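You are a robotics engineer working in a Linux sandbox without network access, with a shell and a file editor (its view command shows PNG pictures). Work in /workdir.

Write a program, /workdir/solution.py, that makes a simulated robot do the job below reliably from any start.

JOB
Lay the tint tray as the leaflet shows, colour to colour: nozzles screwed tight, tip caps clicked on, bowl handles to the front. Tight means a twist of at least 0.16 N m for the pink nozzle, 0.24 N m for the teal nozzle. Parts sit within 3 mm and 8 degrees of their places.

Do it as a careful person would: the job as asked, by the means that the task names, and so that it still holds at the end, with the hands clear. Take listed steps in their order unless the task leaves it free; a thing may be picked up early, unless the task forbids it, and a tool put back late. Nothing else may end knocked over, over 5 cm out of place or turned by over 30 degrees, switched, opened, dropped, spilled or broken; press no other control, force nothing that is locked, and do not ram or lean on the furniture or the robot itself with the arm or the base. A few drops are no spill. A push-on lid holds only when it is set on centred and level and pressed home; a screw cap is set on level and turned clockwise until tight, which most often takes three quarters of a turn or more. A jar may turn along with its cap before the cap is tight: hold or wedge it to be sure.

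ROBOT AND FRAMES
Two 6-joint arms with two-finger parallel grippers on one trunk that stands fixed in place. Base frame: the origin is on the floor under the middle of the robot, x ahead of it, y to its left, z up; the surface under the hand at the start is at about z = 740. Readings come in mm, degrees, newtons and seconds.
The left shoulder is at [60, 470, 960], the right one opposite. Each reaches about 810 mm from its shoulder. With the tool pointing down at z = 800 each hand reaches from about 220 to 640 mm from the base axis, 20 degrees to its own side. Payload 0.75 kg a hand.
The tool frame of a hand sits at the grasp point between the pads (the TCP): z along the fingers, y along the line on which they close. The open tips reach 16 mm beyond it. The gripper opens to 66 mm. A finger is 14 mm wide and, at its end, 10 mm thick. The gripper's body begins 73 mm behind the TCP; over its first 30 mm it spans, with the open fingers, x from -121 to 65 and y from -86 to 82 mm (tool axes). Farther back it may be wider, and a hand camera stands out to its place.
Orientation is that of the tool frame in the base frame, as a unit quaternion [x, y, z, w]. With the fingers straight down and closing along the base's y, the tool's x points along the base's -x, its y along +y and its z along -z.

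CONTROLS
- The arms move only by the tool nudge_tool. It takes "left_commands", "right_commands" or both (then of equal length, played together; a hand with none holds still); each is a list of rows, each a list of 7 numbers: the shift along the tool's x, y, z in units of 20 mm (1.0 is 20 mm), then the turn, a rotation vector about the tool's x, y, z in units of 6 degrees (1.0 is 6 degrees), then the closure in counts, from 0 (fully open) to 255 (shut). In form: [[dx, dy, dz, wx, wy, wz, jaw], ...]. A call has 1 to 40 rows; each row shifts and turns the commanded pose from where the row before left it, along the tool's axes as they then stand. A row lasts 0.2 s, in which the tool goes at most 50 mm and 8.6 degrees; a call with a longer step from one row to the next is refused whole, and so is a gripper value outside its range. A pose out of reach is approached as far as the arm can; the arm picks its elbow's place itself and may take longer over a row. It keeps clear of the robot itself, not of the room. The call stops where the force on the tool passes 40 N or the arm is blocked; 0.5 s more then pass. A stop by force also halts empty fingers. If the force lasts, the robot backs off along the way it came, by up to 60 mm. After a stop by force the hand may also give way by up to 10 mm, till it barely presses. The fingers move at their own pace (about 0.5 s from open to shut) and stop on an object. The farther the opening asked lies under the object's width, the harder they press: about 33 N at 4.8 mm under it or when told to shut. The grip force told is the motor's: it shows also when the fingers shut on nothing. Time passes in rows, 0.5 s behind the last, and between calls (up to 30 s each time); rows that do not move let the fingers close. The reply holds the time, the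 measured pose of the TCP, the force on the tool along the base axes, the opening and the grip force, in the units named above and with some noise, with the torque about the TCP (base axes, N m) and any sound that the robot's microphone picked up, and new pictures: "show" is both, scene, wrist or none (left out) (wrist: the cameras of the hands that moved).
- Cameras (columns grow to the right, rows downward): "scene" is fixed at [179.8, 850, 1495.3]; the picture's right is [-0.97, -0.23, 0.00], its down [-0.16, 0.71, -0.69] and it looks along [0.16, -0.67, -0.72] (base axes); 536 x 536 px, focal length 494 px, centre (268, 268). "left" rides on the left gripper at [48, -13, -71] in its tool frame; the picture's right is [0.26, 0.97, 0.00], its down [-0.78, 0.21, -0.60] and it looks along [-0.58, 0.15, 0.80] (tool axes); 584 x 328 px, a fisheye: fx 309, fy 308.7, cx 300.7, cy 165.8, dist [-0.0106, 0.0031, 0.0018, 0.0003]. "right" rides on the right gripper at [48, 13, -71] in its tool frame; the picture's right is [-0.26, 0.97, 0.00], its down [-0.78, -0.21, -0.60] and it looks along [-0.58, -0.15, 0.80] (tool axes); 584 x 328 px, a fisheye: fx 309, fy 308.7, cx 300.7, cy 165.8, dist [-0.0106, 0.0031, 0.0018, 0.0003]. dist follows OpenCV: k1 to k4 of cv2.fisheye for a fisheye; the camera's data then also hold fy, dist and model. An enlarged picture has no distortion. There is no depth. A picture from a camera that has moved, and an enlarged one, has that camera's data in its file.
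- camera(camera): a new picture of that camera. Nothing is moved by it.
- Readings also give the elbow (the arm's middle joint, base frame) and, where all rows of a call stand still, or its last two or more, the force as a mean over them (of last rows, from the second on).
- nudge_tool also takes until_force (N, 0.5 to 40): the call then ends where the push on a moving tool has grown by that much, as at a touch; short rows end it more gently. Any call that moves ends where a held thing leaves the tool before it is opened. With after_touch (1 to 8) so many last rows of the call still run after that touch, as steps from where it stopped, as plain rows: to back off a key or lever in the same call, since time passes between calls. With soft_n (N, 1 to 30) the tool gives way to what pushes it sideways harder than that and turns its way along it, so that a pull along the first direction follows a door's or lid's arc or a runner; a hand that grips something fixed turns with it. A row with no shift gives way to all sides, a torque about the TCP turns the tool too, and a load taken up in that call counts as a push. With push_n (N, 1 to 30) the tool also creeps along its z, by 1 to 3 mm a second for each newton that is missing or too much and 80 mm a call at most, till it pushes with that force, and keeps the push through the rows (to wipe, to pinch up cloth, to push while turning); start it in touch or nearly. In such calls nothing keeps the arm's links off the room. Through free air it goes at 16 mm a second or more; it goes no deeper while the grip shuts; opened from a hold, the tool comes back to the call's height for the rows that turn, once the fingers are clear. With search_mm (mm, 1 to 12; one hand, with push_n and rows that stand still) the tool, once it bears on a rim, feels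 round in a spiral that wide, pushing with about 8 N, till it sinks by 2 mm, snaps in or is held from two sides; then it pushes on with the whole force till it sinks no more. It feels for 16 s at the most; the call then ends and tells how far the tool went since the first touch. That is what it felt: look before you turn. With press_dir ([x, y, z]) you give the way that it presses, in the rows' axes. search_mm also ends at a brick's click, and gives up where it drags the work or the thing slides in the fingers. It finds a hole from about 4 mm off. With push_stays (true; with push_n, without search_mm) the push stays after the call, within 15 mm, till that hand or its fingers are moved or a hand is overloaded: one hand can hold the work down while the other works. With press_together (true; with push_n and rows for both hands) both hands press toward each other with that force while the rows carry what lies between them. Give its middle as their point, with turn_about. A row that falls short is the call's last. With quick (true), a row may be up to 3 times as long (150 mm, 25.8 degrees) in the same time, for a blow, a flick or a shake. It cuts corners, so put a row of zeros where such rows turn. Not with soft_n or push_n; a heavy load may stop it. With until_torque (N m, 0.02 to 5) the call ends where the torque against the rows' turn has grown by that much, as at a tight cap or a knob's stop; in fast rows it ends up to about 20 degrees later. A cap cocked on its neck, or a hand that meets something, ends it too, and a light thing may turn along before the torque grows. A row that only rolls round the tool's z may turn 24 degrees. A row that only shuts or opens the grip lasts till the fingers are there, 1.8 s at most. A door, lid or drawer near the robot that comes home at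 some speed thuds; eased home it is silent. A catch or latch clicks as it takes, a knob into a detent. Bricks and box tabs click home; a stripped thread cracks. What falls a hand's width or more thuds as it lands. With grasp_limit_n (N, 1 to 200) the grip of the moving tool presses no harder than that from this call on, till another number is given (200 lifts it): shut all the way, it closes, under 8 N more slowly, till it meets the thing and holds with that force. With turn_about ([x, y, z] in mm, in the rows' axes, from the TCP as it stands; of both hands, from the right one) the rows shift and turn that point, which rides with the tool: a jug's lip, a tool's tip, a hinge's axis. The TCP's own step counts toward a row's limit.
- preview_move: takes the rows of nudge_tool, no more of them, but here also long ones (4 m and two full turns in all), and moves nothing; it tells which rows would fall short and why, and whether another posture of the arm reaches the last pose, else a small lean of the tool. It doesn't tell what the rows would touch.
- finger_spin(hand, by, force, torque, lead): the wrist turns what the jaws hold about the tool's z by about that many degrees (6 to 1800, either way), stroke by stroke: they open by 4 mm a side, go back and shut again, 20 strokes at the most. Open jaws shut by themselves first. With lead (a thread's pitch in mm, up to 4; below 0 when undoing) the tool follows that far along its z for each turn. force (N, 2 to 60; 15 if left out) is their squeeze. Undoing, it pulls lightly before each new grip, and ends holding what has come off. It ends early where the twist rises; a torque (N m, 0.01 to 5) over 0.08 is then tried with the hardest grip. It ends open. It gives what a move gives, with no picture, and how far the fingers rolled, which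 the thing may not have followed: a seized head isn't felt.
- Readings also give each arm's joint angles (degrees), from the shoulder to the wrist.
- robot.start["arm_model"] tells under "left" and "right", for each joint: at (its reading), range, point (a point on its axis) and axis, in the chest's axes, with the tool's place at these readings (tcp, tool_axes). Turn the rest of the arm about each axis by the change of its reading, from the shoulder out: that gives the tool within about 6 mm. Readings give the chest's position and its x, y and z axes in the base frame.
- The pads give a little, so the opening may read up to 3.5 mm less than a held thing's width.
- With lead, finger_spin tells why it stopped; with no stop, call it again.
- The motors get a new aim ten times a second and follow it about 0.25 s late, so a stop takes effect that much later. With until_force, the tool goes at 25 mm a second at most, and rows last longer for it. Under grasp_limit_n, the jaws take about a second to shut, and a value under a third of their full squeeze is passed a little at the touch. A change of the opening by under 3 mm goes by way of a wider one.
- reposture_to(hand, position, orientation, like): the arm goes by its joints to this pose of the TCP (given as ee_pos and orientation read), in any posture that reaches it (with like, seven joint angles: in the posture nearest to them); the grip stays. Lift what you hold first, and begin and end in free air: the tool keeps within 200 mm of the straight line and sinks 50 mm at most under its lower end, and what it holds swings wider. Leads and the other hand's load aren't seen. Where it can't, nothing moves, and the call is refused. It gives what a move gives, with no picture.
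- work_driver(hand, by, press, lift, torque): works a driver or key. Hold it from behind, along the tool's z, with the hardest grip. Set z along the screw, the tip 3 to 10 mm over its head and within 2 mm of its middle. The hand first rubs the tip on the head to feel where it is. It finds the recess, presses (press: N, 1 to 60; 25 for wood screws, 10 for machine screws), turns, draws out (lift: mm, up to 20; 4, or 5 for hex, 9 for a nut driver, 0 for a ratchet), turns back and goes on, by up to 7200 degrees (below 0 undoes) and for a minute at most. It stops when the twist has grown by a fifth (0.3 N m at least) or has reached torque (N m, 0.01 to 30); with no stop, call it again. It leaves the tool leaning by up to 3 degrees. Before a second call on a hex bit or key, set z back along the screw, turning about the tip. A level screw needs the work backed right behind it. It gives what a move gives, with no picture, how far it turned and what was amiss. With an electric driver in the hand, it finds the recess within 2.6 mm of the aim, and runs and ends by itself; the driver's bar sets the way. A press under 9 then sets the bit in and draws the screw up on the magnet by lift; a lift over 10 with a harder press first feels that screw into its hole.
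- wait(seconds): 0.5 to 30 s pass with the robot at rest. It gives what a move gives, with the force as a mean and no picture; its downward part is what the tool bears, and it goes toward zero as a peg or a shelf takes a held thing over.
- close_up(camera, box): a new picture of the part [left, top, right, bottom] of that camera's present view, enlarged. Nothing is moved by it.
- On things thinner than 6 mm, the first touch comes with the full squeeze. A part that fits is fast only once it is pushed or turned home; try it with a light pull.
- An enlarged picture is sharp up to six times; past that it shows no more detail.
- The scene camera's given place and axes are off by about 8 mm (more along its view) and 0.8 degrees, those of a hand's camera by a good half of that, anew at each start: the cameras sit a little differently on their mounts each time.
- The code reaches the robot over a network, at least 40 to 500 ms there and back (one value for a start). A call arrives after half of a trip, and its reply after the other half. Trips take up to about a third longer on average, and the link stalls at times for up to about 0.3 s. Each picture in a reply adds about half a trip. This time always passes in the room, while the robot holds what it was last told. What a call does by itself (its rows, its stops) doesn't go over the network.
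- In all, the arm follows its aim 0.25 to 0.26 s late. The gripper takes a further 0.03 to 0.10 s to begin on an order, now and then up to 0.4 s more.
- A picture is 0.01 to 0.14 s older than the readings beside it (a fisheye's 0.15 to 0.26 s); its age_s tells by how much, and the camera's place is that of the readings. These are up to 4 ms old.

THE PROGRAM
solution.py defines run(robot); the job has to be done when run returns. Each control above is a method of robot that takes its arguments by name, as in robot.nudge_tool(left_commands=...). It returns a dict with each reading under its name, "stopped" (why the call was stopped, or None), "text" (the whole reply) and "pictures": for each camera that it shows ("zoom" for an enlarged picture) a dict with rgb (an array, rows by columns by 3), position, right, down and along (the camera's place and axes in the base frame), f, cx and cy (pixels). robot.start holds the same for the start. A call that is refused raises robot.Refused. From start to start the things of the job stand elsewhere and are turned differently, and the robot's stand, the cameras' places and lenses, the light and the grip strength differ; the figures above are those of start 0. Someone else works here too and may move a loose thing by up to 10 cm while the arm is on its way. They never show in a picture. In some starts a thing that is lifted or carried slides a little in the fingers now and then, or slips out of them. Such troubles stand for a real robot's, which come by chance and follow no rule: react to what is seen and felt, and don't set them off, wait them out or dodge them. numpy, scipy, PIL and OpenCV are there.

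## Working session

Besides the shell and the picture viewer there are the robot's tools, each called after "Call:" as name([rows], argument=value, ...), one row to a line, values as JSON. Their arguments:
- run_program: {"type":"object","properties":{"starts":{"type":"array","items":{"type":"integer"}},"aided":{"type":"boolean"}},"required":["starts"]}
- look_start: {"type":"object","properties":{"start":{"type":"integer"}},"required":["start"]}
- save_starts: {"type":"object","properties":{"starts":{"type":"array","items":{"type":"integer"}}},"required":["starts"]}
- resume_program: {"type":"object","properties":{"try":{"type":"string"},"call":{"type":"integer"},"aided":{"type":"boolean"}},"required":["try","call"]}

Start 0 reads:
time_s: 0.0
left_ee_pos: [369.0, 196.0, 987.4]
left_orientation: [0.001, 1.0, 0.004, -0.004]
left_contact_force: [0.0, -0.9, 0.7]
left_ft_torque: [-0.01, -0.02, -0.03]
left_finger_gap: 65.9
left_finger_force: 0.1
left_joint angles: [41.6, 12.0, 0.0, 88.4, 0.0, 80.4, 41.5]
left_elbow: [149.7, 390.9, 1236.4]
right_ee_pos: [271.3, -96.5, 974.8]
right_orientation: [-0.002, 1.0, -0.005, -0.003]
right_contact_force: [0.6, -0.6, 0.3]
right_ft_torque: [0.04, -0.01, 0.0]
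right_finger_gap: 66.1
right_finger_force: 0.1
right_joint angles: [60.5, 15.5, 0.0, 85.8, 0.1, 79.4, 60.2]
right_elbow: [130.6, -350.0, 1231.6]
chest position: [0.2, -0.2, 959.9]
chest axes: [[1.0, 0.0, 0.0], [0.0, 1.0, 0.0], [0.0, 0.0, 1.0]]
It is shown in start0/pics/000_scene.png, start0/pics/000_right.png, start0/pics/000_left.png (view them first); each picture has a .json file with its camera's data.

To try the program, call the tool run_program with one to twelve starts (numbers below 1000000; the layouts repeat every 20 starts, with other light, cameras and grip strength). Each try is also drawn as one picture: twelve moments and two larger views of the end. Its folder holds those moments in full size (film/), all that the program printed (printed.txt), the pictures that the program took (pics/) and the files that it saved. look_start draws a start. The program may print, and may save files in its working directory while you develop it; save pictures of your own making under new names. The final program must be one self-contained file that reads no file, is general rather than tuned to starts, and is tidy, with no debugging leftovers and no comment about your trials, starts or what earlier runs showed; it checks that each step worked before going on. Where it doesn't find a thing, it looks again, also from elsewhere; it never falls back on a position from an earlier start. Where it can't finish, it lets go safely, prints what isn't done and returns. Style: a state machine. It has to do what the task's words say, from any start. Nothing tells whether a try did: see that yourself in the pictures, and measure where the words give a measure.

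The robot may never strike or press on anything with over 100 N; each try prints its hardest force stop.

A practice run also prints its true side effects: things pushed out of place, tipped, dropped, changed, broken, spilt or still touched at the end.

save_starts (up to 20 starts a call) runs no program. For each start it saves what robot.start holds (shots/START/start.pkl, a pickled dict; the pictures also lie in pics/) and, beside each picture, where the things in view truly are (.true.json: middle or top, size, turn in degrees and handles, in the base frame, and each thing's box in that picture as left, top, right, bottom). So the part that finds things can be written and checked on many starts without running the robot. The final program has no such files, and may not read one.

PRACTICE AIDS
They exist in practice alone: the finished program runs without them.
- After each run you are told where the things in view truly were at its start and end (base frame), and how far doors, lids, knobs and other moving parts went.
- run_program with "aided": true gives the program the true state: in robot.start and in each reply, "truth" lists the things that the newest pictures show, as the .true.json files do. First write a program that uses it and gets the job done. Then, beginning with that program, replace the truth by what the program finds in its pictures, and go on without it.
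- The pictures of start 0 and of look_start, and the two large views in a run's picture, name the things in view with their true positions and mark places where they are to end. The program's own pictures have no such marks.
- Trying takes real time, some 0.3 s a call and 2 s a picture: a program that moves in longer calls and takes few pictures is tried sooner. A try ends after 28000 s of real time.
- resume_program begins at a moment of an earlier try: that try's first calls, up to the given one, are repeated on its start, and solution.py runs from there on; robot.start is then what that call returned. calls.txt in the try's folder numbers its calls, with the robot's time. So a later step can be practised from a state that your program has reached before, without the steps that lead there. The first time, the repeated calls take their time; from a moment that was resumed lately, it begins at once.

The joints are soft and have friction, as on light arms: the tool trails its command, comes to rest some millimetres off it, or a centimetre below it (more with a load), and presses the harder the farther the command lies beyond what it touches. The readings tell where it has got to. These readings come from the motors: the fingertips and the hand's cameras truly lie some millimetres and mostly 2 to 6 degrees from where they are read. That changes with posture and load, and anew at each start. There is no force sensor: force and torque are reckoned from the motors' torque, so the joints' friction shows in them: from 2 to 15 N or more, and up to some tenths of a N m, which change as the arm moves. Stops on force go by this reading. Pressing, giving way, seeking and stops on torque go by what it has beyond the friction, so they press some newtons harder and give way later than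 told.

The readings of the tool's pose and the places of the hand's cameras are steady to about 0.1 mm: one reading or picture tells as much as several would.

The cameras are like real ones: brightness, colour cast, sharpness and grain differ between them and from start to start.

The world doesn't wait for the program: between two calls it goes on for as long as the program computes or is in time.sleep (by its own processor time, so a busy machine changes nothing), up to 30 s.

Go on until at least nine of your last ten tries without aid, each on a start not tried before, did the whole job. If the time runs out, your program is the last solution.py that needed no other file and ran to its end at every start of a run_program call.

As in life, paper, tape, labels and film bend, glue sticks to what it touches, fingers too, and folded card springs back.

```bash
cd /workdir; ls -laR . | head -50; cat start0/pics/*.json; nproc; free -g; python3 -c "import cv2, numpy, scipy; print(cv2.__version__, numpy.__version__, scipy.__version__)"; pip list 2>/dev/null
```

```text
.:
total 16
drwxr-xr-x  4 agent agent 4096 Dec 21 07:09 .
drwxr-xr-x 22 root  root  4096 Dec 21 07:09 ..
drwxr-xr-x  2 agent agent 4096 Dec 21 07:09 pics
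drwxr-xr-x  3 agent agent 4096 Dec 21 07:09 start0

./pics:
total 8
drwxr-xr-x 2 agent agent 4096 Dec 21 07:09 .
drwxr-xr-x 4 agent agent 4096 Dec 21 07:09 ..

./start0:
total 12
drwxr-xr-x 3 agent agent 4096 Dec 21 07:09 .
drwxr-xr-x 4 agent agent 4096 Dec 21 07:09 ..
drwxr-xr-x 2 agent agent 4096 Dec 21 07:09 pics

./start0/pics:
total 924
drwxr-xr-x 2 agent agent   4096 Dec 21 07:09 .
drwxr-xr-x 3 agent agent   4096 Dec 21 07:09 ..
-rw-r--r-- 1 agent agent    272 Jan  1  1970 000_left.json
-rw-r--r-- 1 agent agent 264461 Jan  1  1970 000_left.png
-rw-r--r-- 1 agent agent    271 Jan  1  1970 000_right.json
-rw-r--r-- 1 agent agent 248234 Jan  1  1970 000_right.png
-rw-r--r-- 1 agent agent    197 Jan  1  1970 000_scene.json
-rw-r--r-- 1 agent agent 408775 Jan  1  1970 000_scene.png
{"position": [321.6, 182.4, 1057.6], "right": [-0.2533, 0.9674, 0.0111], "down": [0.7816, 0.1978, 0.5917], "along": [0.5702, 0.1585, -0.8061], "f": 309.0, "cx": 300.7, "cy": 165.8, "fy": 308.7, "dist": [-0.0106, 0.0031, 0.0018, 0.0003], "model": "fisheye", "age_s": 0.207}{"position": [224.1, -82.9, 1045.9], "right": [0.253, 0.9674, -0.0118], "down": [0.7806, -0.197, 0.5931], "along": [0.5715, -0.1593, -0.805], "f": 309.0, "cx": 300.7, "cy": 165.8, "fy": 308.7, "dist": [-0.0106, 0.0031, 0.0018, 0.0003], "model": "fisheye", "age_s": 0.197}{"position": [179.8, 850.0, 1495.3], "right": [-0.9739, -0.2268, 0.0], "down": [-0.1642, 0.7054, -0.6896], "along": [0.1564, -0.6716, -0.7242], "f": 494.1, "cx": 268.0, "cy": 268.0, "age_s": 0.029}2
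               total        used        free      shared  buff/cache   available
Mem:               3           0           3           0           0           3
Swap:              0           0           0
4.12.0 2.3.5 1.16.1
```

View /workdir/start0/pics/000_scene.png

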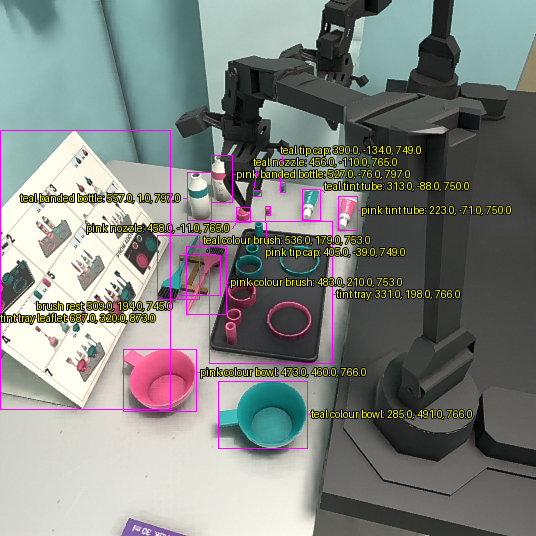

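View /workdir/start0/pics/000_right.png

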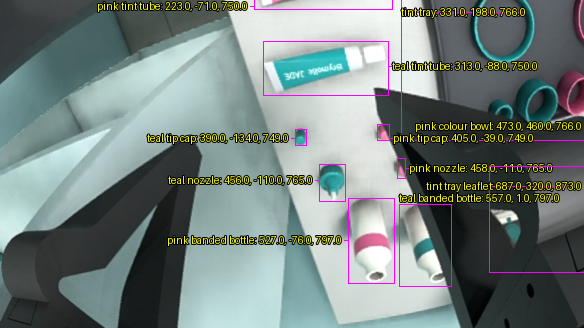

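View /workdir/start0/pics/000_left.png

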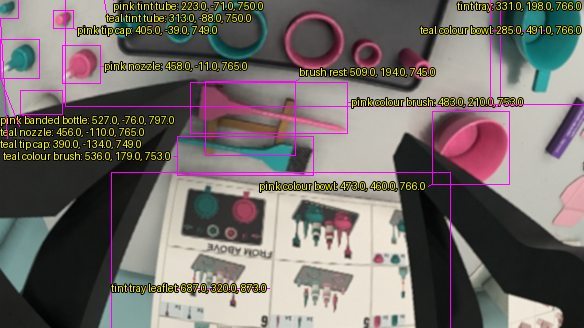

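Call:
save_starts(starts=[0,1,2,3,4,5,6,7,8,9,10,11,12,13,14,15,16,17,18,19])

```text
shots/0: start.pkl, pics/000_scene.true.json, pics/000_right.true.json, pics/000_left.true.json
shots/1: start.pkl, pics/000_scene.true.json, pics/000_right.true.json, pics/000_left.true.json
shots/2: start.pkl, pics/000_scene.true.json, pics/000_right.true.json, pics/000_left.true.json
shots/3: start.pkl, pics/000_scene.true.json, pics/000_right.true.json, pics/000_left.true.json
shots/4: start.pkl, pics/000_scene.true.json, pics/000_right.true.json, pics/000_left.true.json
shots/5: start.pkl, pics/000_scene.true.json, pics/000_right.true.json, pics/000_left.true.json
shots/6: start.pkl, pics/000_scene.true.json, pics/000_right.true.json, pics/000_left.true.json
shots/7: start.pkl, pics/000_scene.true.json, pics/000_right.true.json, pics/000_left.true.json
shots/8: start.pkl, pics/000_scene.true.json, pics/000_right.true.json, pics/000_left.true.json
shots/9: start.pkl, pics/000_scene.true.json, pics/000_right.true.json, pics/000_left.true.json
shots/10: start.pkl, pics/000_scene.true.json, pics/000_right.true.json, pics/000_left.true.json
shots/11: start.pkl, pics/000_scene.true.json, pics/000_right.true.json, pics/000_left.true.json
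shots/12: start.pkl, pics/000_scene.true.json, pics/000_right.true.json, pics/000_left.true.json
shots/13: start.pkl, pics/000_scene.true.json, pics/000_right.true.json, pics/000_left.true.json
shots/14: start.pkl, pics/000_scene.true.json, pics/000_right.true.json, pics/000_left.true.json
shots/15: start.pkl, pics/000_scene.true.json, pics/000_right.true.json, pics/000_left.true.json
shots/16: start.pkl, pics/000_scene.true.json, pics/000_right.true.json, pics/000_left.true.json
shots/17: start.pkl, pics/000_scene.true.json, pics/000_right.true.json, pics/000_left.true.json
shots/18: start.pkl, pics/000_scene.true.json, pics/000_right.true.json, pics/000_left.true.json
shots/19: start.pkl, pics/000_scene.true.json, pics/000_right.true.json, pics/000_left.true.json
```

Call:
look_start(start=1)

```text
time_s: 0.0
left_ee_pos: [330.7, 127.8, 1041.1]
left_orientation: [0.001, 1.0, 0.005, -0.004]
left_contact_force: [-0.1, -0.1, 0.5]
left_ft_torque: [-0.04, 0.0, 0.0]
left_finger_gap: 65.8
left_finger_force: 0.1
left_joint angles: [51.7, 15.8, 0.0, 72.6, 0.0, 92.3, 51.5]
left_elbow: [147.0, 359.8, 1233.7]
right_ee_pos: [348.6, -229.0, 1013.5]
right_orientation: [-0.002, 1.0, -0.004, -0.004]
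right_contact_force: [0.3, -0.1, 0.5]
right_ft_torque: [0.04, -0.02, 0.01]
right_finger_gap: 65.9
right_finger_force: 0.0
right_joint angles: [39.9, 4.3, 0.0, 93.6, 0.0, 82.8, 39.6]
right_elbow: [121.7, -416.7, 1254.1]
chest position: [0.2, -0.1, 960.0]
chest axes: [[1.0, -0.0002, 0.0], [0.0002, 1.0, 0.0], [0.0, 0.0, 1.0]]
pictures: runs/002_start1/pics/000_scene.png, runs/002_start1/pics/000_right.png, runs/002_start1/pics/000_left.png
```

```bash
cd /workdir; ls shots/0 shots/0/pics; python3 -c "
import json,pickle
for c in ['scene','left','right']:
    print(c, open(f'shots/0/pics/000_{c}.true.json').read())
s=pickle.load(open('shots/0/start.pkl','rb'))
for k,v in s.items():
    if k!='pictures': print(k,repr(v))
for k,v in s['pictures'].items(): print(k,{a:(b if a!='rgb' else b.shape) for a,b in v.items()})
"
```

```text
shots/0:
pics
start.pkl

shots/0/pics:
000_left.json
000_left.png
000_left.true.json
000_right.json
000_right.png
000_right.true.json
000_scene.json
000_scene.png
000_scene.true.json
scene {"time_s": 0.0, "things": [{"name": "tint tray", "centre": [331.0, 198.0, 766.0], "size": [330.0, 200.0, 52.0], "yaw": -86.0, "tilt": 0, "foot_top_z": [740.0, 792.0], "box": [209, 221, 332, 363]}, {"name": "pink colour bowl", "centre": [473.0, 460.0, 766.0], "size": [136.0, 105.0, 53.0], "yaw": -20.0, "tilt": 0, "foot_top_z": [740.0, 793.0], "box": [123, 349, 196, 411]}, {"name": "pink banded bottle", "centre": [527.0, -76.0, 797.0], "size": [44.0, 44.0, 114.0], "yaw": 173.0, "tilt": 0, "foot_top_z": [740.0, 854.0], "box": [211, 155, 232, 202]}, {"name": "pink tint tube", "centre": [223.0, -71.0, 750.0], "size": [38.0, 25.0, 120.0], "yaw": -3.0, "tilt": 94, "foot_top_z": [730.0, 769.0], "box": [338, 196, 357, 230]}, {"name": "pink colour brush", "centre": [483.0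, 210.0, 753.0], "size": [7.0, 40.0, 190.0], "yaw": 180.0, "tilt": 90, "foot_top_z": [750.0, 757.0], "box": [186, 246, 226, 314]}, {"name": "teal colour bowl", "centre": [285.0, 491.0, 766.0], "size": [136.0, 105.0, 53.0], "yaw": 21.0, "tilt": 0, "foot_top_z": [740.0, 793.0], "box": [218, 381, 307, 448]}, {"name": "teal banded bottle", "centre": [557.0, 1.0, 797.0], "size": [44.0, 44.0, 114.0], "yaw": 98.0, "tilt": 0, "foot_top_z": [740.0, 854.0], "box": [187, 172, 211, 220]}, {"name": "teal tint tube", "centre": [313.0, -88.0, 750.0], "size": [38.0, 25.0, 120.0], "yaw": 3.0, "tilt": 94, "foot_top_z": [730.0, 769.0], "box": [302, 189, 320, 220]}, {"name": "teal colour brush", "centre": [536.0, 179.0, 753.0], "size": [7.0, 40.0, 190.0], "yaw": 180.0, "tilt": 90, "foot_top_z": [750.0, 757.0], "box": [157, 235, 199, 299]}, {"name": "pink nozzle", "centre": [458.0, -11.0, 765.0], "size": [31.0, 31.0, 50.0], "yaw": -88.0, "tilt": 0, "foot_top_z": [740.0, 790.0], "box": [236, 207, 250, 222]}, {"name": "pink tip cap", "centre": [405.0, -39.0, 749.0], "size": [12.0, 12.0, 18.0], "yaw": -85.0, "tilt": 0, "foot_top_z": [740.0, 758.0], "box": [265, 206, 270, 215]}, {"name": "teal nozzle", "centre": [456.0, -110.0, 765.0], "size": [31.0, 31.0, 50.0], "yaw": -66.0, "tilt": 0, "foot_top_z": [740.0, 790.0], "box": [253, 190, 261, 196]}, {"name": "teal tip cap", "centre": [390.0, -134.0, 749.0], "size": [12.0, 12.0, 18.0], "yaw": -130.0, "tilt": 0, "foot_top_z": [740.0, 758.0], "box": [280, 183, 285, 192]}, {"name": "brush rest", "centre": [509.0, 194.0, 745.0], "size": [90.0, 90.0, 10.0], "yaw": -91.0, "tilt": 0, "foot_top_z": [740.0, 750.0], "box": [179, 255, 220, 295]}, {"name": "tint tray leaflet", "centre": [687.0, 320.0, 873.0], "size": [420.0, 193.0, 265.0], "yaw": -89.0, "tilt":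 0, "foot_top_z": [740.0, 1005.0], "box": [0, 130, 170, 409]}]}
left {"time_s": 0.0, "things": [{"name": "tint tray", "centre": [331.0, 198.0, 766.0], "size": [330.0, 200.0, 52.0], "yaw": -86.0, "tilt": 0, "foot_top_z": [740.0, 792.0], "box": [65, -141, 500, 106]}, {"name": "pink colour bowl", "centre": [473.0, 460.0, 766.0], "size": [136.0, 105.0, 53.0], "yaw": -20.0, "tilt": 0, "foot_top_z": [740.0, 793.0], "box": [432, 111, 509, 184]}, {"name": "pink banded bottle", "centre": [527.0, -76.0, 797.0], "size": [44.0, 44.0, 114.0], "yaw": 173.0, "tilt": 0, "foot_top_z": [740.0, 854.0], "box": [20, 90, 62, 114]}, {"name": "pink tint tube", "centre": [223.0, -71.0, 750.0], "size": [38.0, 25.0, 120.0], "yaw": -3.0, "tilt": 94, "foot_top_z": [730.0, 769.0], "box": [64, -147, 109, -121]}, {"name": "pink colour brush", "centre": [483.0, 210.0, 753.0], "size": [7.0, 40.0, 190.0], "yaw": 180.0, "tilt": 90, "foot_top_z": [750.0, 757.0], "box": [190, 82, 347, 133]}, {"name": "teal colour bowl", "centre": [285.0, 491.0, 766.0], "size": [136.0, 105.0, 53.0], "yaw": 21.0, "tilt": 0, "foot_top_z": [740.0, 793.0], "box": [490, -41, 598, 104]}, {"name": "teal banded bottle", "centre": [557.0, 1.0, 797.0], "size": [44.0, 44.0, 114.0], "yaw": 98.0, "tilt": 0, "foot_top_z": [740.0, 854.0]}, {"name": "teal tint tube", "centre": [313.0, -88.0, 750.0], "size": [38.0, 25.0, 120.0], "yaw": 3.0, "tilt": 94, "foot_top_z": [730.0, 769.0], "box": [-18, -117, 102, -12]}, {"name": "teal colour brush", "centre": [536.0, 179.0, 753.0], "size": [7.0, 40.0, 190.0], "yaw": 180.0, "tilt": 90, "foot_top_z": [750.0, 757.0], "box": [177, 136, 313, 175]}, {"name": "pink nozzle", "centre": [458.0, -11.0, 765.0], "size": [31.0, 31.0, 50.0], "yaw": -88.0, "tilt": 0, "foot_top_z": [740.0, 790.0], "box": [62, 45, 100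, 83]}, {"name": "pink tip cap", "centre": [405.0, -39.0, 749.0], "size": [12.0, 12.0, 18.0], "yaw": -85.0, "tilt": 0, "foot_top_z": [740.0, 758.0], "box": [53, 10, 73, 28]}, {"name": "teal nozzle", "centre": [456.0, -110.0, 765.0], "size": [31.0, 31.0, 50.0], "yaw": -66.0, "tilt": 0, "foot_top_z": [740.0, 790.0], "box": [0, 39, 39, 78]}, {"name": "teal tip cap", "centre": [390.0, -134.0, 749.0], "size": [12.0, 12.0, 18.0], "yaw": -130.0, "tilt": 0, "foot_top_z": [740.0, 758.0], "box": [-4, -4, 18, 18]}, {"name": "brush rest", "centre": [509.0, 194.0, 745.0], "size": [90.0, 90.0, 10.0], "yaw": -91.0, "tilt": 0, "foot_top_z": [740.0, 750.0], "box": [205, 81, 295, 155]}, {"name": "tint tray leaflet", "centre": [687.0, 320.0, 873.0], "size": [420.0, 193.0, 265.0], "yaw": -89.0, "tilt": 0, "foot_top_z": [740.0, 1005.0], "box": [111, 172, 450, 410]}]}
right {"time_s": 0.0, "things": [{"name": "tint tray", "centre": [331.0, 198.0, 766.0], "size": [330.0, 200.0, 52.0], "yaw": -86.0, "tilt": 0, "foot_top_z": [740.0, 792.0], "box": [401, -113, 649, 140]}, {"name": "pink colour bowl", "centre": [473.0, 460.0, 766.0], "size": [136.0, 105.0, 53.0], "yaw": -20.0, "tilt": 0, "foot_top_z": [740.0, 793.0], "box": [625, 88, 650, 167]}, {"name": "pink banded bottle", "centre": [527.0, -76.0, 797.0], "size": [44.0, 44.0, 114.0], "yaw": 173.0, "tilt": 0, "foot_top_z": [740.0, 854.0], "box": [348, 198, 394, 283]}, {"name": "pink tint tube", "centre": [223.0, -71.0, 750.0], "size": [38.0, 25.0, 120.0], "yaw": -3.0, "tilt": 94, "foot_top_z": [730.0, 769.0], "box": [254, -45, 392, 9]}, {"name": "pink colour brush", "centre": [483.0, 210.0, 753.0], "size": [7.0, 40.0, 190.0], "yaw": 180.0, "tilt": 90, "foot_top_z": [750.0, 757.0]}, {"name": "teal colour bowl", "centre": [285.0, 491.0, 766.0], "size":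 [136.0, 105.0, 53.0], "yaw": 21.0, "tilt": 0, "foot_top_z": [740.0, 793.0]}, {"name": "teal banded bottle", "centre": [557.0, 1.0, 797.0], "size": [44.0, 44.0, 114.0], "yaw": 98.0, "tilt": 0, "foot_top_z": [740.0, 854.0], "box": [399, 204, 451, 286]}, {"name": "teal tint tube", "centre": [313.0, -88.0, 750.0], "size": [38.0, 25.0, 120.0], "yaw": 3.0, "tilt": 94, "foot_top_z": [730.0, 769.0], "box": [263, 41, 388, 95]}, {"name": "teal colour brush", "centre": [536.0, 179.0, 753.0], "size": [7.0, 40.0, 190.0], "yaw": 180.0, "tilt": 90, "foot_top_z": [750.0, 757.0]}, {"name": "pink nozzle", "centre": [458.0, -11.0, 765.0], "size": [31.0, 31.0, 50.0], "yaw": -88.0, "tilt": 0, "foot_top_z": [740.0, 790.0], "box": [397, 158, 405, 178]}, {"name": "pink tip cap", "centre": [405.0, -39.0, 749.0], "size": [12.0, 12.0, 18.0], "yaw": -85.0, "tilt": 0, "foot_top_z": [740.0, 758.0], "box": [377, 124, 389, 140]}, {"name": "teal nozzle", "centre": [456.0, -110.0, 765.0], "size": [31.0, 31.0, 50.0], "yaw": -66.0, "tilt": 0, "foot_top_z": [740.0, 790.0], "box": [319, 164, 345, 201]}, {"name": "teal tip cap", "centre": [390.0, -134.0, 749.0], "size": [12.0, 12.0, 18.0], "yaw": -130.0, "tilt": 0, "foot_top_z": [740.0, 758.0], "box": [295, 129, 306, 145]}, {"name": "brush rest", "centre": [509.0, 194.0, 745.0], "size": [90.0, 90.0, 10.0], "yaw": -91.0, "tilt": 0, "foot_top_z": [740.0, 750.0]}, {"name": "tint tray leaflet", "centre": [687.0, 320.0, 873.0], "size": [420.0, 193.0, 265.0], "yaw": -89.0, "tilt": 0, "foot_top_z": [740.0, 1005.0], "box": [489, 166, 650, 272]}]}
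stopped None
text 'time_s: 0.0\nleft_ee_pos: [369.0, 196.0, 987.4]\nleft_orientation: [0.001, 1.0, 0.004, -0.004]\nleft_contact_force: [0.0, -0.9, 0.7]\nleft_ft_torque: [-0.01, -0.02, -0.03]\nleft_finger_gap: 65.9\nleft_finger_force: 0.1\nleft_joint angles: [41.6, 12.0, 0.0, 88.4, 0.0, 80.4, 41.5]\nleft_elbow: [149.7, 390.9, 1236.4]\nright_ee_pos: [271.3, -96.5, 974.8]\nright_orientation: [-0.002, 1.0, -0.005, -0.003]\nright_contact_force: [0.6, -0.6, 0.3]\nright_ft_torque: [0.04, -0.01, 0.0]\nright_finger_gap: 66.1\nright_finger_force: 0.1\nright_joint angles: [60.5, 15.5, 0.0, 85.8, 0.1, 79.4, 60.2]\nright_elbow: [130.6, -350.0, 1231.6]\nchest position: [0.2, -0.2, 959.9]\nchest axes: [[1.0, 0.0, 0.0], [0.0, 1.0, 0.0], [0.0, 0.0, 1.0]]'
time_s 0.0
left_ee_pos [369.0, 196.0, 987.4]
left_orientation [0.001, 1.0, 0.004, -0.004]
left_contact_force [0.0, -0.9, 0.7]
left_ft_torque [-0.01, -0.02, -0.03]
left_finger_gap 65.9
left_finger_force 0.1
left_joint angles [41.6, 12.0, 0.0, 88.4, 0.0, 80.4, 41.5]
left_elbow [149.7, 390.9, 1236.4]
right_ee_pos [271.3, -96.5, 974.8]
right_orientation [-0.002, 1.0, -0.005, -0.003]
right_contact_force [0.6, -0.6, 0.3]
right_ft_torque [0.04, -0.01, 0.0]
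right_finger_gap 66.1
right_finger_force 0.1
right_joint angles [60.5, 15.5, 0.0, 85.8, 0.1, 79.4, 60.2]
right_elbow [130.6, -350.0, 1231.6]
chest position [0.2, -0.2, 959.9]
chest axes [[1.0, 0.0, 0.0], [0.0, 1.0, 0.0], [0.0, 0.0, 1.0]]
arm_model {'left': {'at': [41.6, 11.95, 0.0, 88.41, -0.04, 80.36, 41.46], 'range': [[-175.0, 175.0], [-104.0, 70.0], [0.0, 0.0], [2.0, 178.0], [-175.0, 175.0], [-105.0, 126.0], [-175.0, 175.0]], 'point': [[60.0, 470.0, -48.0], [60.0, 470.0, 0.0], [60.0, 470.0, 0.0], [150.0, 390.1, 281.2], [297.2, 259.5, 245.2], [370.7, 194.1, 227.2], [369.8, 195.1, 122.5]], 'axis': [[0.0, 0.0, -1.0], [0.6639, 0.7478, 0.0], [0.0, 0.0, 0.0], [0.6639, 0.7478, 0.0], [-0.7356, 0.6531, 0.1798], [0.664, 0.7477, 0.0007], [0.009, -0.0089, 0.9999]], 'slides': [False, False, False, False, False, False, False], 'tcp': [369.0, 195.9, 27.5], 'tool_axes': [[-1.0, 0.0017, 0.0082], [0.0018, 1.0, 0.0089], [-0.0082, 0.0089, -0.9999]]}, 'right': {'at': [60.47, 15.46, 0.0, 85.81, 0.08, 79.45, 60.17], 'range': [[-175.0, 175.0], [-104.0, 70.0], [0.0, 0.0], [2.0, 178.0], [-175.0, 175.0], [-105.0, 126.0], [-175.0, 175.0]], 'point': [[60.0, -470.0, -48.1], [60.0, -470.0, 0.0], [60.0, -470.0, 0.0], [127.7, -350.5, 273.3], [224.4, -179.8, 234.2], [272.7, -94.5, 214.6], [271.9, -95.6, 109.9]], 'axis': [[0.0, 0.0, 1.0], [-0.8701, 0.4928, 0.0], [0.0, 0.0, 0.0], [-0.8701, 0.4928, 0.0], [0.4833, 0.8533, -0.1954], [-0.87, 0.4931, 0.0014], [-0.0074, -0.0102, -0.9999]], 'slides': [False, False, False, False, False, False, False], 'tcp': [271.3, -96.5, 14.9], 'tool_axes': [[-1.0, -0.0041, 0.0066], [-0.0042, 0.9999, -0.0102], [-0.0066, -0.0102, -0.9999]]}}
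scene {'position': array([ 179.8,  850. , 1495.3]), 'right': array([-0.9739, -0.2268,  0.    ]), 'down': array([-0.1642,  0.7054, -0.6896]), 'along': array([ 0.1564, -0.6716, -0.7242]), 'f': 494.1, 'cx': 268.0, 'cy': 268.0, 'age_s': 0.029, 'rgb': (536, 536, 3)}
right {'position': array([ 224.1,  -82.9, 1045.9]), 'right': array([ 0.253 ,  0.9674, -0.0118]), 'down': array([ 0.7806, -0.197 ,  0.5931]), 'along': array([ 0.5715, -0.1593, -0.805 ]), 'f': 309.0, 'cx': 300.7, 'cy': 165.8, 'fy': 308.7, 'dist': array([-0.0106,  0.0031,  0.0018,  0.0003]), 'model': 'fisheye', 'age_s': 0.197, 'rgb': (328, 584, 3)}
left {'position': array([ 321.6,  182.4, 1057.6]), 'right': array([-0.2533,  0.9674,  0.0111]), 'down': array([0.7816, 0.1978, 0.5917]), 'along': array([ 0.5702,  0.1585, -0.8061]), 'f': 309.0, 'cx': 300.7, 'cy': 165.8, 'fy': 308.7, 'dist': array([-0.0106,  0.0031,  0.0018,  0.0003]), 'model': 'fisheye', 'age_s': 0.207, 'rgb': (328, 584, 3)}
```

View /workdir/runs/002_start1/pics/000_scene.png

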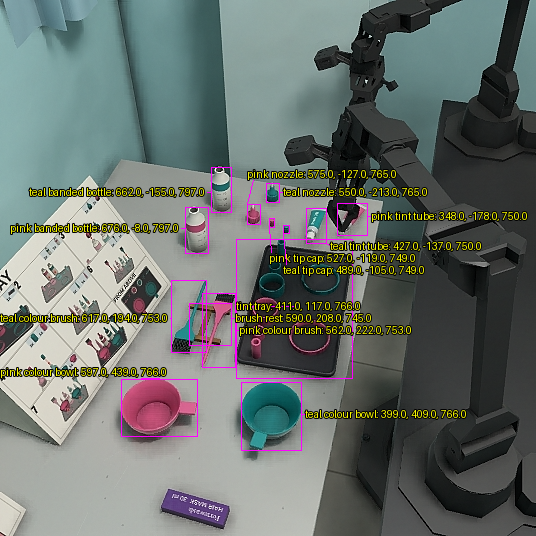

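```bash
cd /workdir; cat > tab.py <<'E'
import json,pickle,numpy as np
from PIL import Image
rows={}
for s in range(20):
    d={}
    for c in ['scene','left','right']:
        for t in json.load(open(f'shots/{s}/pics/000_{c}.true.json'))['things']:
            d[t['name']]=t
    for n,t in d.items(): rows.setdefault(n,[]).append((s,t))
    st=pickle.load(open(f'shots/{s}/start.pkl','rb'))
    print(s,st['left_ee_pos'],st['right_ee_pos'],st['pictures']['scene']['position'],st['pictures']['scene']['along'],st['pictures']['scene']['f'],st['pictures']['left']['f'],st['chest position'], st['arm_model']['left']['point'][1])
for n,l in rows.items():
    print(n,l[0][1]['size'])
    print('   ',' | '.join(f"{s}:{t['centre'][0]:.0f},{t['centre'][1]:.0f},{t['centre'][2]:.0f},{t['yaw']:.0f}" for s,t in l))
for k in range(2):
    M=Image.new('RGB',(536*4,536*3))
    for i in range(10):
        st=pickle.load(open(f'shots/{k*10+i}/start.pkl','rb'))
        M.paste(Image.fromarray(st['pictures']['scene']['rgb']),((i%4)*536,(i//4)*536))
    M.save(f'pics/mont{k}.png')
E
python3 tab.py
cat > solution.py <<'E'
def run(robot):
    r=robot.close_up(camera='scene',box=[0,130,180,410])
    r=robot.close_up(camera='scene',box=[200,215,340,365])
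    r=robot.close_up(camera='left',box=[150,170,300,328])
    print(r['text'])
    print({k:v for k,v in r['pictures']['zoom'].items() if k!='rgb'}, r['pictures']['zoom']['rgb'].shape)
    rows=[[0,0,-1.0,0,-0.75,0,0]]*6
    r=robot.nudge_tool(left_commands=rows,show='both')
    print(r['text'])
    r=robot.close_up(camera='left',box=[100,0,500,328])
E
```

```text
0 [369.0, 196.0, 987.4] [271.3, -96.5, 974.8] [ 179.8  850.  1495.3] [ 0.1564 -0.6716 -0.7242] 494.1 309.0 [0.2, -0.2, 959.9] [60.0, 470.0, 0.0]
1 [330.7, 127.8, 1041.1] [348.6, -229.0, 1013.5] [ 237.  1008.6 1841.8] [ 0.1763 -0.6535 -0.7361] 671.2 309.0 [0.2, -0.1, 960.0] [60.0, 470.0, 0.0]
2 [287.4, 42.6, 1062.0] [304.6, -180.8, 1070.1] [ 156.2  723.  1527.2] [ 0.2396 -0.634  -0.7353] 463.8 309.0 [0.1, -0.1, 960.1] [60.0, 470.0, 0.0]
3 [284.8, 54.4, 1048.9] [331.2, -254.5, 1016.5] [ 210.1  700.6 1505.7] [ 0.1965 -0.6525 -0.7319] 464.2 309.0 [-0.0, -0.0, 960.1] [60.0, 470.0, 0.0]
4 [401.9, 323.0, 1039.6] [274.4, -87.7, 987.2] [  86.6  937.8 1428.7] [ 0.2795 -0.7032 -0.6537] 449.0 309.0 [-0.1, 0.0, 960.0] [60.0, 470.0, 0.0]
5 [285.8, 49.8, 1077.4] [318.1, -269.7, 977.4] [  32.2  738.8 1438.6] [ 0.3126 -0.7153 -0.625 ] 525.0 309.0 [0.1, -0.1, 960.0] [60.0, 470.0, 0.0]
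6 [348.2, 61.2, 1009.6] [348.8, -228.7, 1049.0] [-271.  1372.3 1718.3] [ 0.3796 -0.7707 -0.5118] 736.3 309.0 [0.1, 0.0, 959.7] [60.0, 470.0, 0.0]
7 [343.2, 88.6, 1002.9] [403.6, -253.6, 1040.8] [ -79.4 -338.4 1456. ] [ 0.6218  0.4179 -0.6624] 613.0 309.0 [-0.0, 0.2, 960.1] [60.0, 470.0, 0.0]
8 [353.7, 223.2, 1075.8] [272.9, -94.5, 1025.8] [ 224.6  887.3 1500.2] [ 0.2356 -0.6579 -0.7153] 548.7 309.0 [0.0, -0.0, 959.8] [60.0, 470.0, 0.0]
9 [330.1, 128.8, 1044.7] [262.2, -120.2, 974.4] [  66.6  899.9 1429.8] [ 0.2789 -0.6788 -0.6793] 446.8 309.0 [0.1, 0.3, 960.0] [60.0, 470.0, 0.0]
10 [311.9, 167.9, 1063.3] [283.7, -53.7, 996.9] [-218.8 1167.1 1594.8] [ 0.4141 -0.7055 -0.5751] 623.9 309.0 [0.0, 0.1, 960.1] [60.0, 470.0, 0.0]
11 [391.8, 146.0, 951.7] [325.8, -134.8, 1047.7] [ 282.9   91.1 1817.7] [ 0.0622  0.0326 -0.9975] 424.9 309.0 [-0.1, 0.0, 959.9] [60.0, 470.0, 0.0]
12 [344.9, 79.3, 992.4] [318.9, -153.0, 1059.3] [ 186.2  890.9 1379.1] [ 0.2718 -0.7911 -0.548 ] 606.5 309.0 [0.0, -0.2, 959.9] [60.0, 470.0, 0.0]
13 [280.5, 73.5, 1059.3] [333.3, -252.9, 1078.3] [-179.2 -423.9 1403.4] [ 0.6732  0.4485 -0.5879] 581.4 309.0 [-0.1, 0.0, 960.0] [60.0, 470.0, 0.0]
14 [347.1, 72.7, 1024.4] [332.2, -254.3, 1032.6] [ 398.9  737.8 1490.2] [ 0.0738 -0.7031 -0.7072] 507.2 309.0 [-0.0, 0.1, 959.9] [60.0, 470.0, 0.0]
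15 [366.4, 201.9, 1012.5] [264.4, -119.3, 1008.6] [  55.7  874.7 1440.1] [ 0.3339 -0.7013 -0.6298] 435.9 309.0 [0.1, -0.0, 959.9] [60.0, 470.0, 0.0]
16 [287.6, 35.5, 1077.3] [343.1, -237.5, 1049.8] [  94.    67.4 1770. ] [ 0.3583 -0.1285 -0.9247] 510.9 309.0 [-0.1, -0.2, 959.9] [60.0, 470.0, 0.0]
17 [333.6, 118.6, 1047.5] [323.1, -142.2, 1065.5] [ 164.   715.7 1588.3] [ 0.2083 -0.592  -0.7785] 512.9 309.0 [0.1, 0.1, 960.0] [60.0, 470.0, 0.0]
18 [378.5, 177.2, 980.7] [364.8, -202.1, 1011.6] [-164.4 -427.  1346.2] [ 0.6235  0.5439 -0.5616] 551.0 309.0 [-0.1, 0.0, 960.0] [60.0, 470.0, 0.0]
19 [401.7, 245.5, 1031.9] [274.5, -86.2, 986.8] [-213.7 -330.4 1345. ] [ 0.627   0.5532 -0.5486] 652.4 309.0 [0.2, -0.2, 960.1] [60.0, 470.0, 0.0]
tint tray [330.0, 200.0, 52.0]
    0:331,198,766,-86 | 1:411,117,766,-87 | 2:353,56,766,-88 | 3:378,47,766,-88 | 4:325,210,766,-90 | 5:375,60,766,-90 | 6:364,52,766,-89 | 7:472,57,766,-87 | 8:303,209,766,-89 | 9:334,194,766,-90 | 10:330,193,766,-89 | 11:377,160,766,-90 | 12:399,110,766,-90 | 13:410,57,766,-89 | 14:420,47,766,-86 | 15:331,149,766,-88 | 16:356,47,766,-92 | 17:374,156,766,-94 | 18:375,145,766,-93 | 19:313,207,766,-85
pink colour bowl [136.0, 105.0, 53.0]
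    0:473,460,766,-20 | 1:597,439,766,-171 | 2:538,395,766,-15 | 3:576,238,766,3 | 4:509,491,766,-21 | 5:506,335,766,-10 | 6:529,332,766,-28 | 7:640,413,766,13 | 8:482,469,766,-97 | 9:472,478,766,-7 | 10:477,448,766,14 | 11:580,395,766,22 | 12:588,415,766,-49 | 13:575,314,766,-22 | 14:605,363,766,2 | 15:469,451,766,-8 | 16:514,303,766,-17 | 17:561,470,766,83 | 18:518,439,766,30 | 19:479,517,766,-118
pink banded bottle [44.0, 44.0, 114.0]
    0:527,-76,797,173 | 1:676,-8,797,-122 | 2:594,-240,797,135 | 3:581,-242,797,-70 | 4:582,-71,797,-148 | 5:555,-80,797,19 | 6:579,-139,797,-68 | 7:666,-72,797,-38 | 8:478,56,797,21 | 9:490,22,797,-3 | 10:635,-83,797,-56 | 11:682,-93,797,85 | 12:641,-111,797,23 | 13:618,-56,797,-108 | 14:613,-236,797,27 | 15:605,-92,797,50 | 16:560,-96,797,-150 | 17:560,-10,797,-38 | 18:680,-144,797,-87 | 19:510,65,797,-6
pink tint tube [38.0, 25.0, 120.0]
    0:223,-71,750,-3 | 1:348,-178,750,-14 | 2:287,-200,750,15 | 3:283,-224,750,-10 | 4:242,-83,750,-3 | 5:277,-227,750,5 | 6:304,-238,750,-9 | 7:399,-211,750,9 | 8:228,-87,750,-1 | 9:232,-50,750,7 | 10:237,-57,750,12 | 11:277,-128,750,-4 | 12:343,-190,750,-4 | 13:346,-188,750,-14 | 14:331,-213,750,6 | 15:247,-110,750,-12 | 16:290,-205,750,16 | 17:304,-126,750,0 | 18:298,-176,750,-5 | 19:239,-49,750,-14
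pink colour brush [7.0, 40.0, 190.0]
    0:483,210,753,180 | 1:562,222,753,-177 | 2:543,132,753,170 | 3:546,63,753,-177 | 4:507,257,753,176 | 5:531,91,753,-177 | 6:519,75,753,174 | 7:639,143,753,-175 | 8:464,246,753,173 | 9:480,246,753,-180 | 10:481,209,753,178 | 11:567,184,753,-177 | 12:586,91,753,172 | 13:571,118,753,177 | 14:577,85,753,-173 | 15:478,175,753,-180 | 16:515,95,753,176 | 17:548,176,753,-175 | 18:523,156,753,-178 | 19:489,287,753,177
teal colour bowl [136.0, 105.0, 53.0]
    0:285,491,766,21 | 1:399,409,766,85 | 2:350,356,766,30 | 3:383,354,766,-99 | 4:322,515,766,-88 | 5:346,353,766,96 | 6:340,387,766,-143 | 7:464,338,766,23 | 8:316,520,766,6 | 9:293,534,766,174 | 10:295,515,766,-134 | 11:358,447,766,38 | 12:410,405,766,-176 | 13:410,351,766,-2 | 14:389,328,766,27 | 15:304,437,766,88 | 16:332,336,766,9 | 17:409,461,766,102 | 18:340,410,766,1 | 19:291,508,766,15
teal banded bottle [44.0, 44.0, 114.0]
    0:557,1,797,98 | 1:662,-155,797,-153 | 2:543,-64,797,90 | 3:582,-103,797,-85 | 4:631,69,797,-119 | 5:662,-177,797,50 | 6:661,-148,797,94 | 7:655,-227,797,70 | 8:591,10,797,165 | 9:376,-142,797,-93 | 10:611,127,797,-34 | 11:528,-9,797,-106 | 12:670,-206,797,45 | 13:664,-256,797,7 | 14:611,-146,797,-145 | 15:635,75,797,136 | 16:671,-163,797,-8 | 17:543,-167,797,-167 | 18:533,-9,797,-95 | 19:598,68,797,116
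teal tint tube [38.0, 25.0, 120.0]
    0:313,-88,750,3 | 1:427,-137,750,1 | 2:373,-198,750,3 | 3:363,-214,750,-4 | 4:327,-42,750,-5 | 5:371,-201,750,0 | 6:378,-190,750,0 | 7:471,-201,750,0 | 8:303,-59,750,-6 | 9:301,-55,750,1 | 10:327,-82,750,-2 | 11:361,-107,750,-10 | 12:423,-152,750,-5 | 13:430,-201,750,-1 | 14:410,-242,750,-1 | 15:321,-101,750,0 | 16:371,-215,750,-4 | 17:375,-142,750,-2 | 18:370,-146,750,-5 | 19:324,-80,750,3
teal colour brush [7.0, 40.0, 190.0]
    0:536,179,753,180 | 1:617,194,753,-177 | 2:590,93,753,170 | 3:601,35,753,-177 | 4:558,223,753,176 | 5:587,64,753,-177 | 6:569,40,753,174 | 7:695,117,753,-175 | 8:514,209,753,173 | 9:534,215,753,-180 | 10:534,177,753,178 | 11:623,157,753,-177 | 12:635,54,753,172 | 13:623,85,753,177 | 14:634,61,753,-173 | 15:532,145,753,-180 | 16:566,60,753,176 | 17:604,151,753,-175 | 18:578,127,753,-178 | 19:542,254,753,177
pink nozzle [31.0, 31.0, 50.0]
    0:458,-11,765,-88 | 1:575,-127,765,-96 | 2:569,-128,765,-122 | 3:553,-168,765,-67 | 4:499,67,765,-85 | 5:533,-173,765,-148 | 6:473,-190,765,-89 | 7:630,-143,765,-122 | 8:479,-22,765,173 | 9:415,-7,765,-90 | 10:425,-23,765,-109 | 11:549,-72,765,160 | 12:566,-59,765,-103 | 13:567,-139,765,-84 | 14:570,-78,765,-77 | 15:524,-28,765,14 | 16:536,-194,765,176 | 17:487,-49,765,-92 | 18:534,-91,765,-118 | 19:442,-10,765,-77
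pink tip cap [12.0, 12.0, 18.0]
    0:405,-39,749,-85 | 1:527,-119,749,-98 | 2:464,-188,749,100 | 3:433,-150,749,141 | 4:438,20,749,-93 | 5:437,-200,749,-116 | 6:325,-141,749,-84 | 7:517,-164,749,-4 | 8:410,-38,749,-95 | 9:371,-43,749,-87 | 10:461,74,749,-125 | 11:427,-46,749,172 | 12:474,-129,749,-85 | 13:490,-138,749,-77 | 14:450,-154,749,-121 | 15:482,19,749,-104 | 16:435,-170,749,-68 | 17:432,-87,749,-89 | 18:391,-59,749,-111 | 19:483,-5,749,8
teal nozzle [31.0, 31.0, 50.0]
    0:456,-110,765,-66 | 1:550,-213,765,-114 | 2:503,-142,765,171 | 3:487,-195,765,-63 | 4:423,-35,765,-58 | 5:481,-260,765,-80 | 6:502,-116,765,-95 | 7:557,-170,765,-87 | 8:451,-114,765,-69 | 9:482,-95,765,-123 | 10:489,-90,765,27 | 11:554,-124,765,-88 | 12:543,-220,765,-109 | 13:584,-252,765,-64 | 14:543,-227,765,-43 | 15:437,-130,765,-101 | 16:519,-263,765,-62 | 17:562,-99,765,-83 | 18:449,-72,765,-77 | 19:529,-49,765,-75
teal tip cap [12.0, 12.0, 18.0]
    0:390,-134,749,-130 | 1:489,-105,749,-115 | 2:528,-192,749,-59 | 3:422,-272,749,-75 | 4:475,-23,749,-105 | 5:532,-253,749,-99 | 6:535,-205,749,-120 | 7:574,-217,749,122 | 8:377,-24,749,-84 | 9:351,-79,749,-59 | 10:444,-102,749,-114 | 11:445,-113,749,-91 | 12:521,-124,749,-65 | 13:534,-198,749,-122 | 14:534,-157,749,-49 | 15:380,-168,749,-119 | 16:465,-208,749,-97 | 17:482,-100,749,-87 | 18:524,-162,749,-107 | 19:413,-87,749,118
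brush rest [90.0, 90.0, 10.0]
    0:509,194,745,-91 | 1:590,208,745,-88 | 2:567,112,745,-100 | 3:574,49,745,-88 | 4:533,240,745,-95 | 5:559,77,745,-87 | 6:544,57,745,-96 | 7:667,130,745,-86 | 8:489,228,745,-97 | 9:507,231,745,-90 | 10:508,193,745,-92 | 11:595,171,745,-87 | 12:611,73,745,-98 | 14:606,73,745,-84 | 15:505,160,745,-90 | 16:541,78,745,-95 | 17:576,164,745,-86 | 18:551,142,745,-89 | 19:516,270,745,-93
tint tray leaflet [420.0, 193.0, 265.0]
    0:687,320,873,-89 | 4:723,409,873,-86 | 8:680,377,873,-93 | 11:815,229,873,-90 | 15:710,348,873,-100 | 18:764,178,873,-103 | 19:687,376,873,-88
conditioner bottle [76.0, 44.0, 195.0]
    1:520,-609,997,-79 | 14:520,-659,997,-79 | 16:470,-659,997,-79
```

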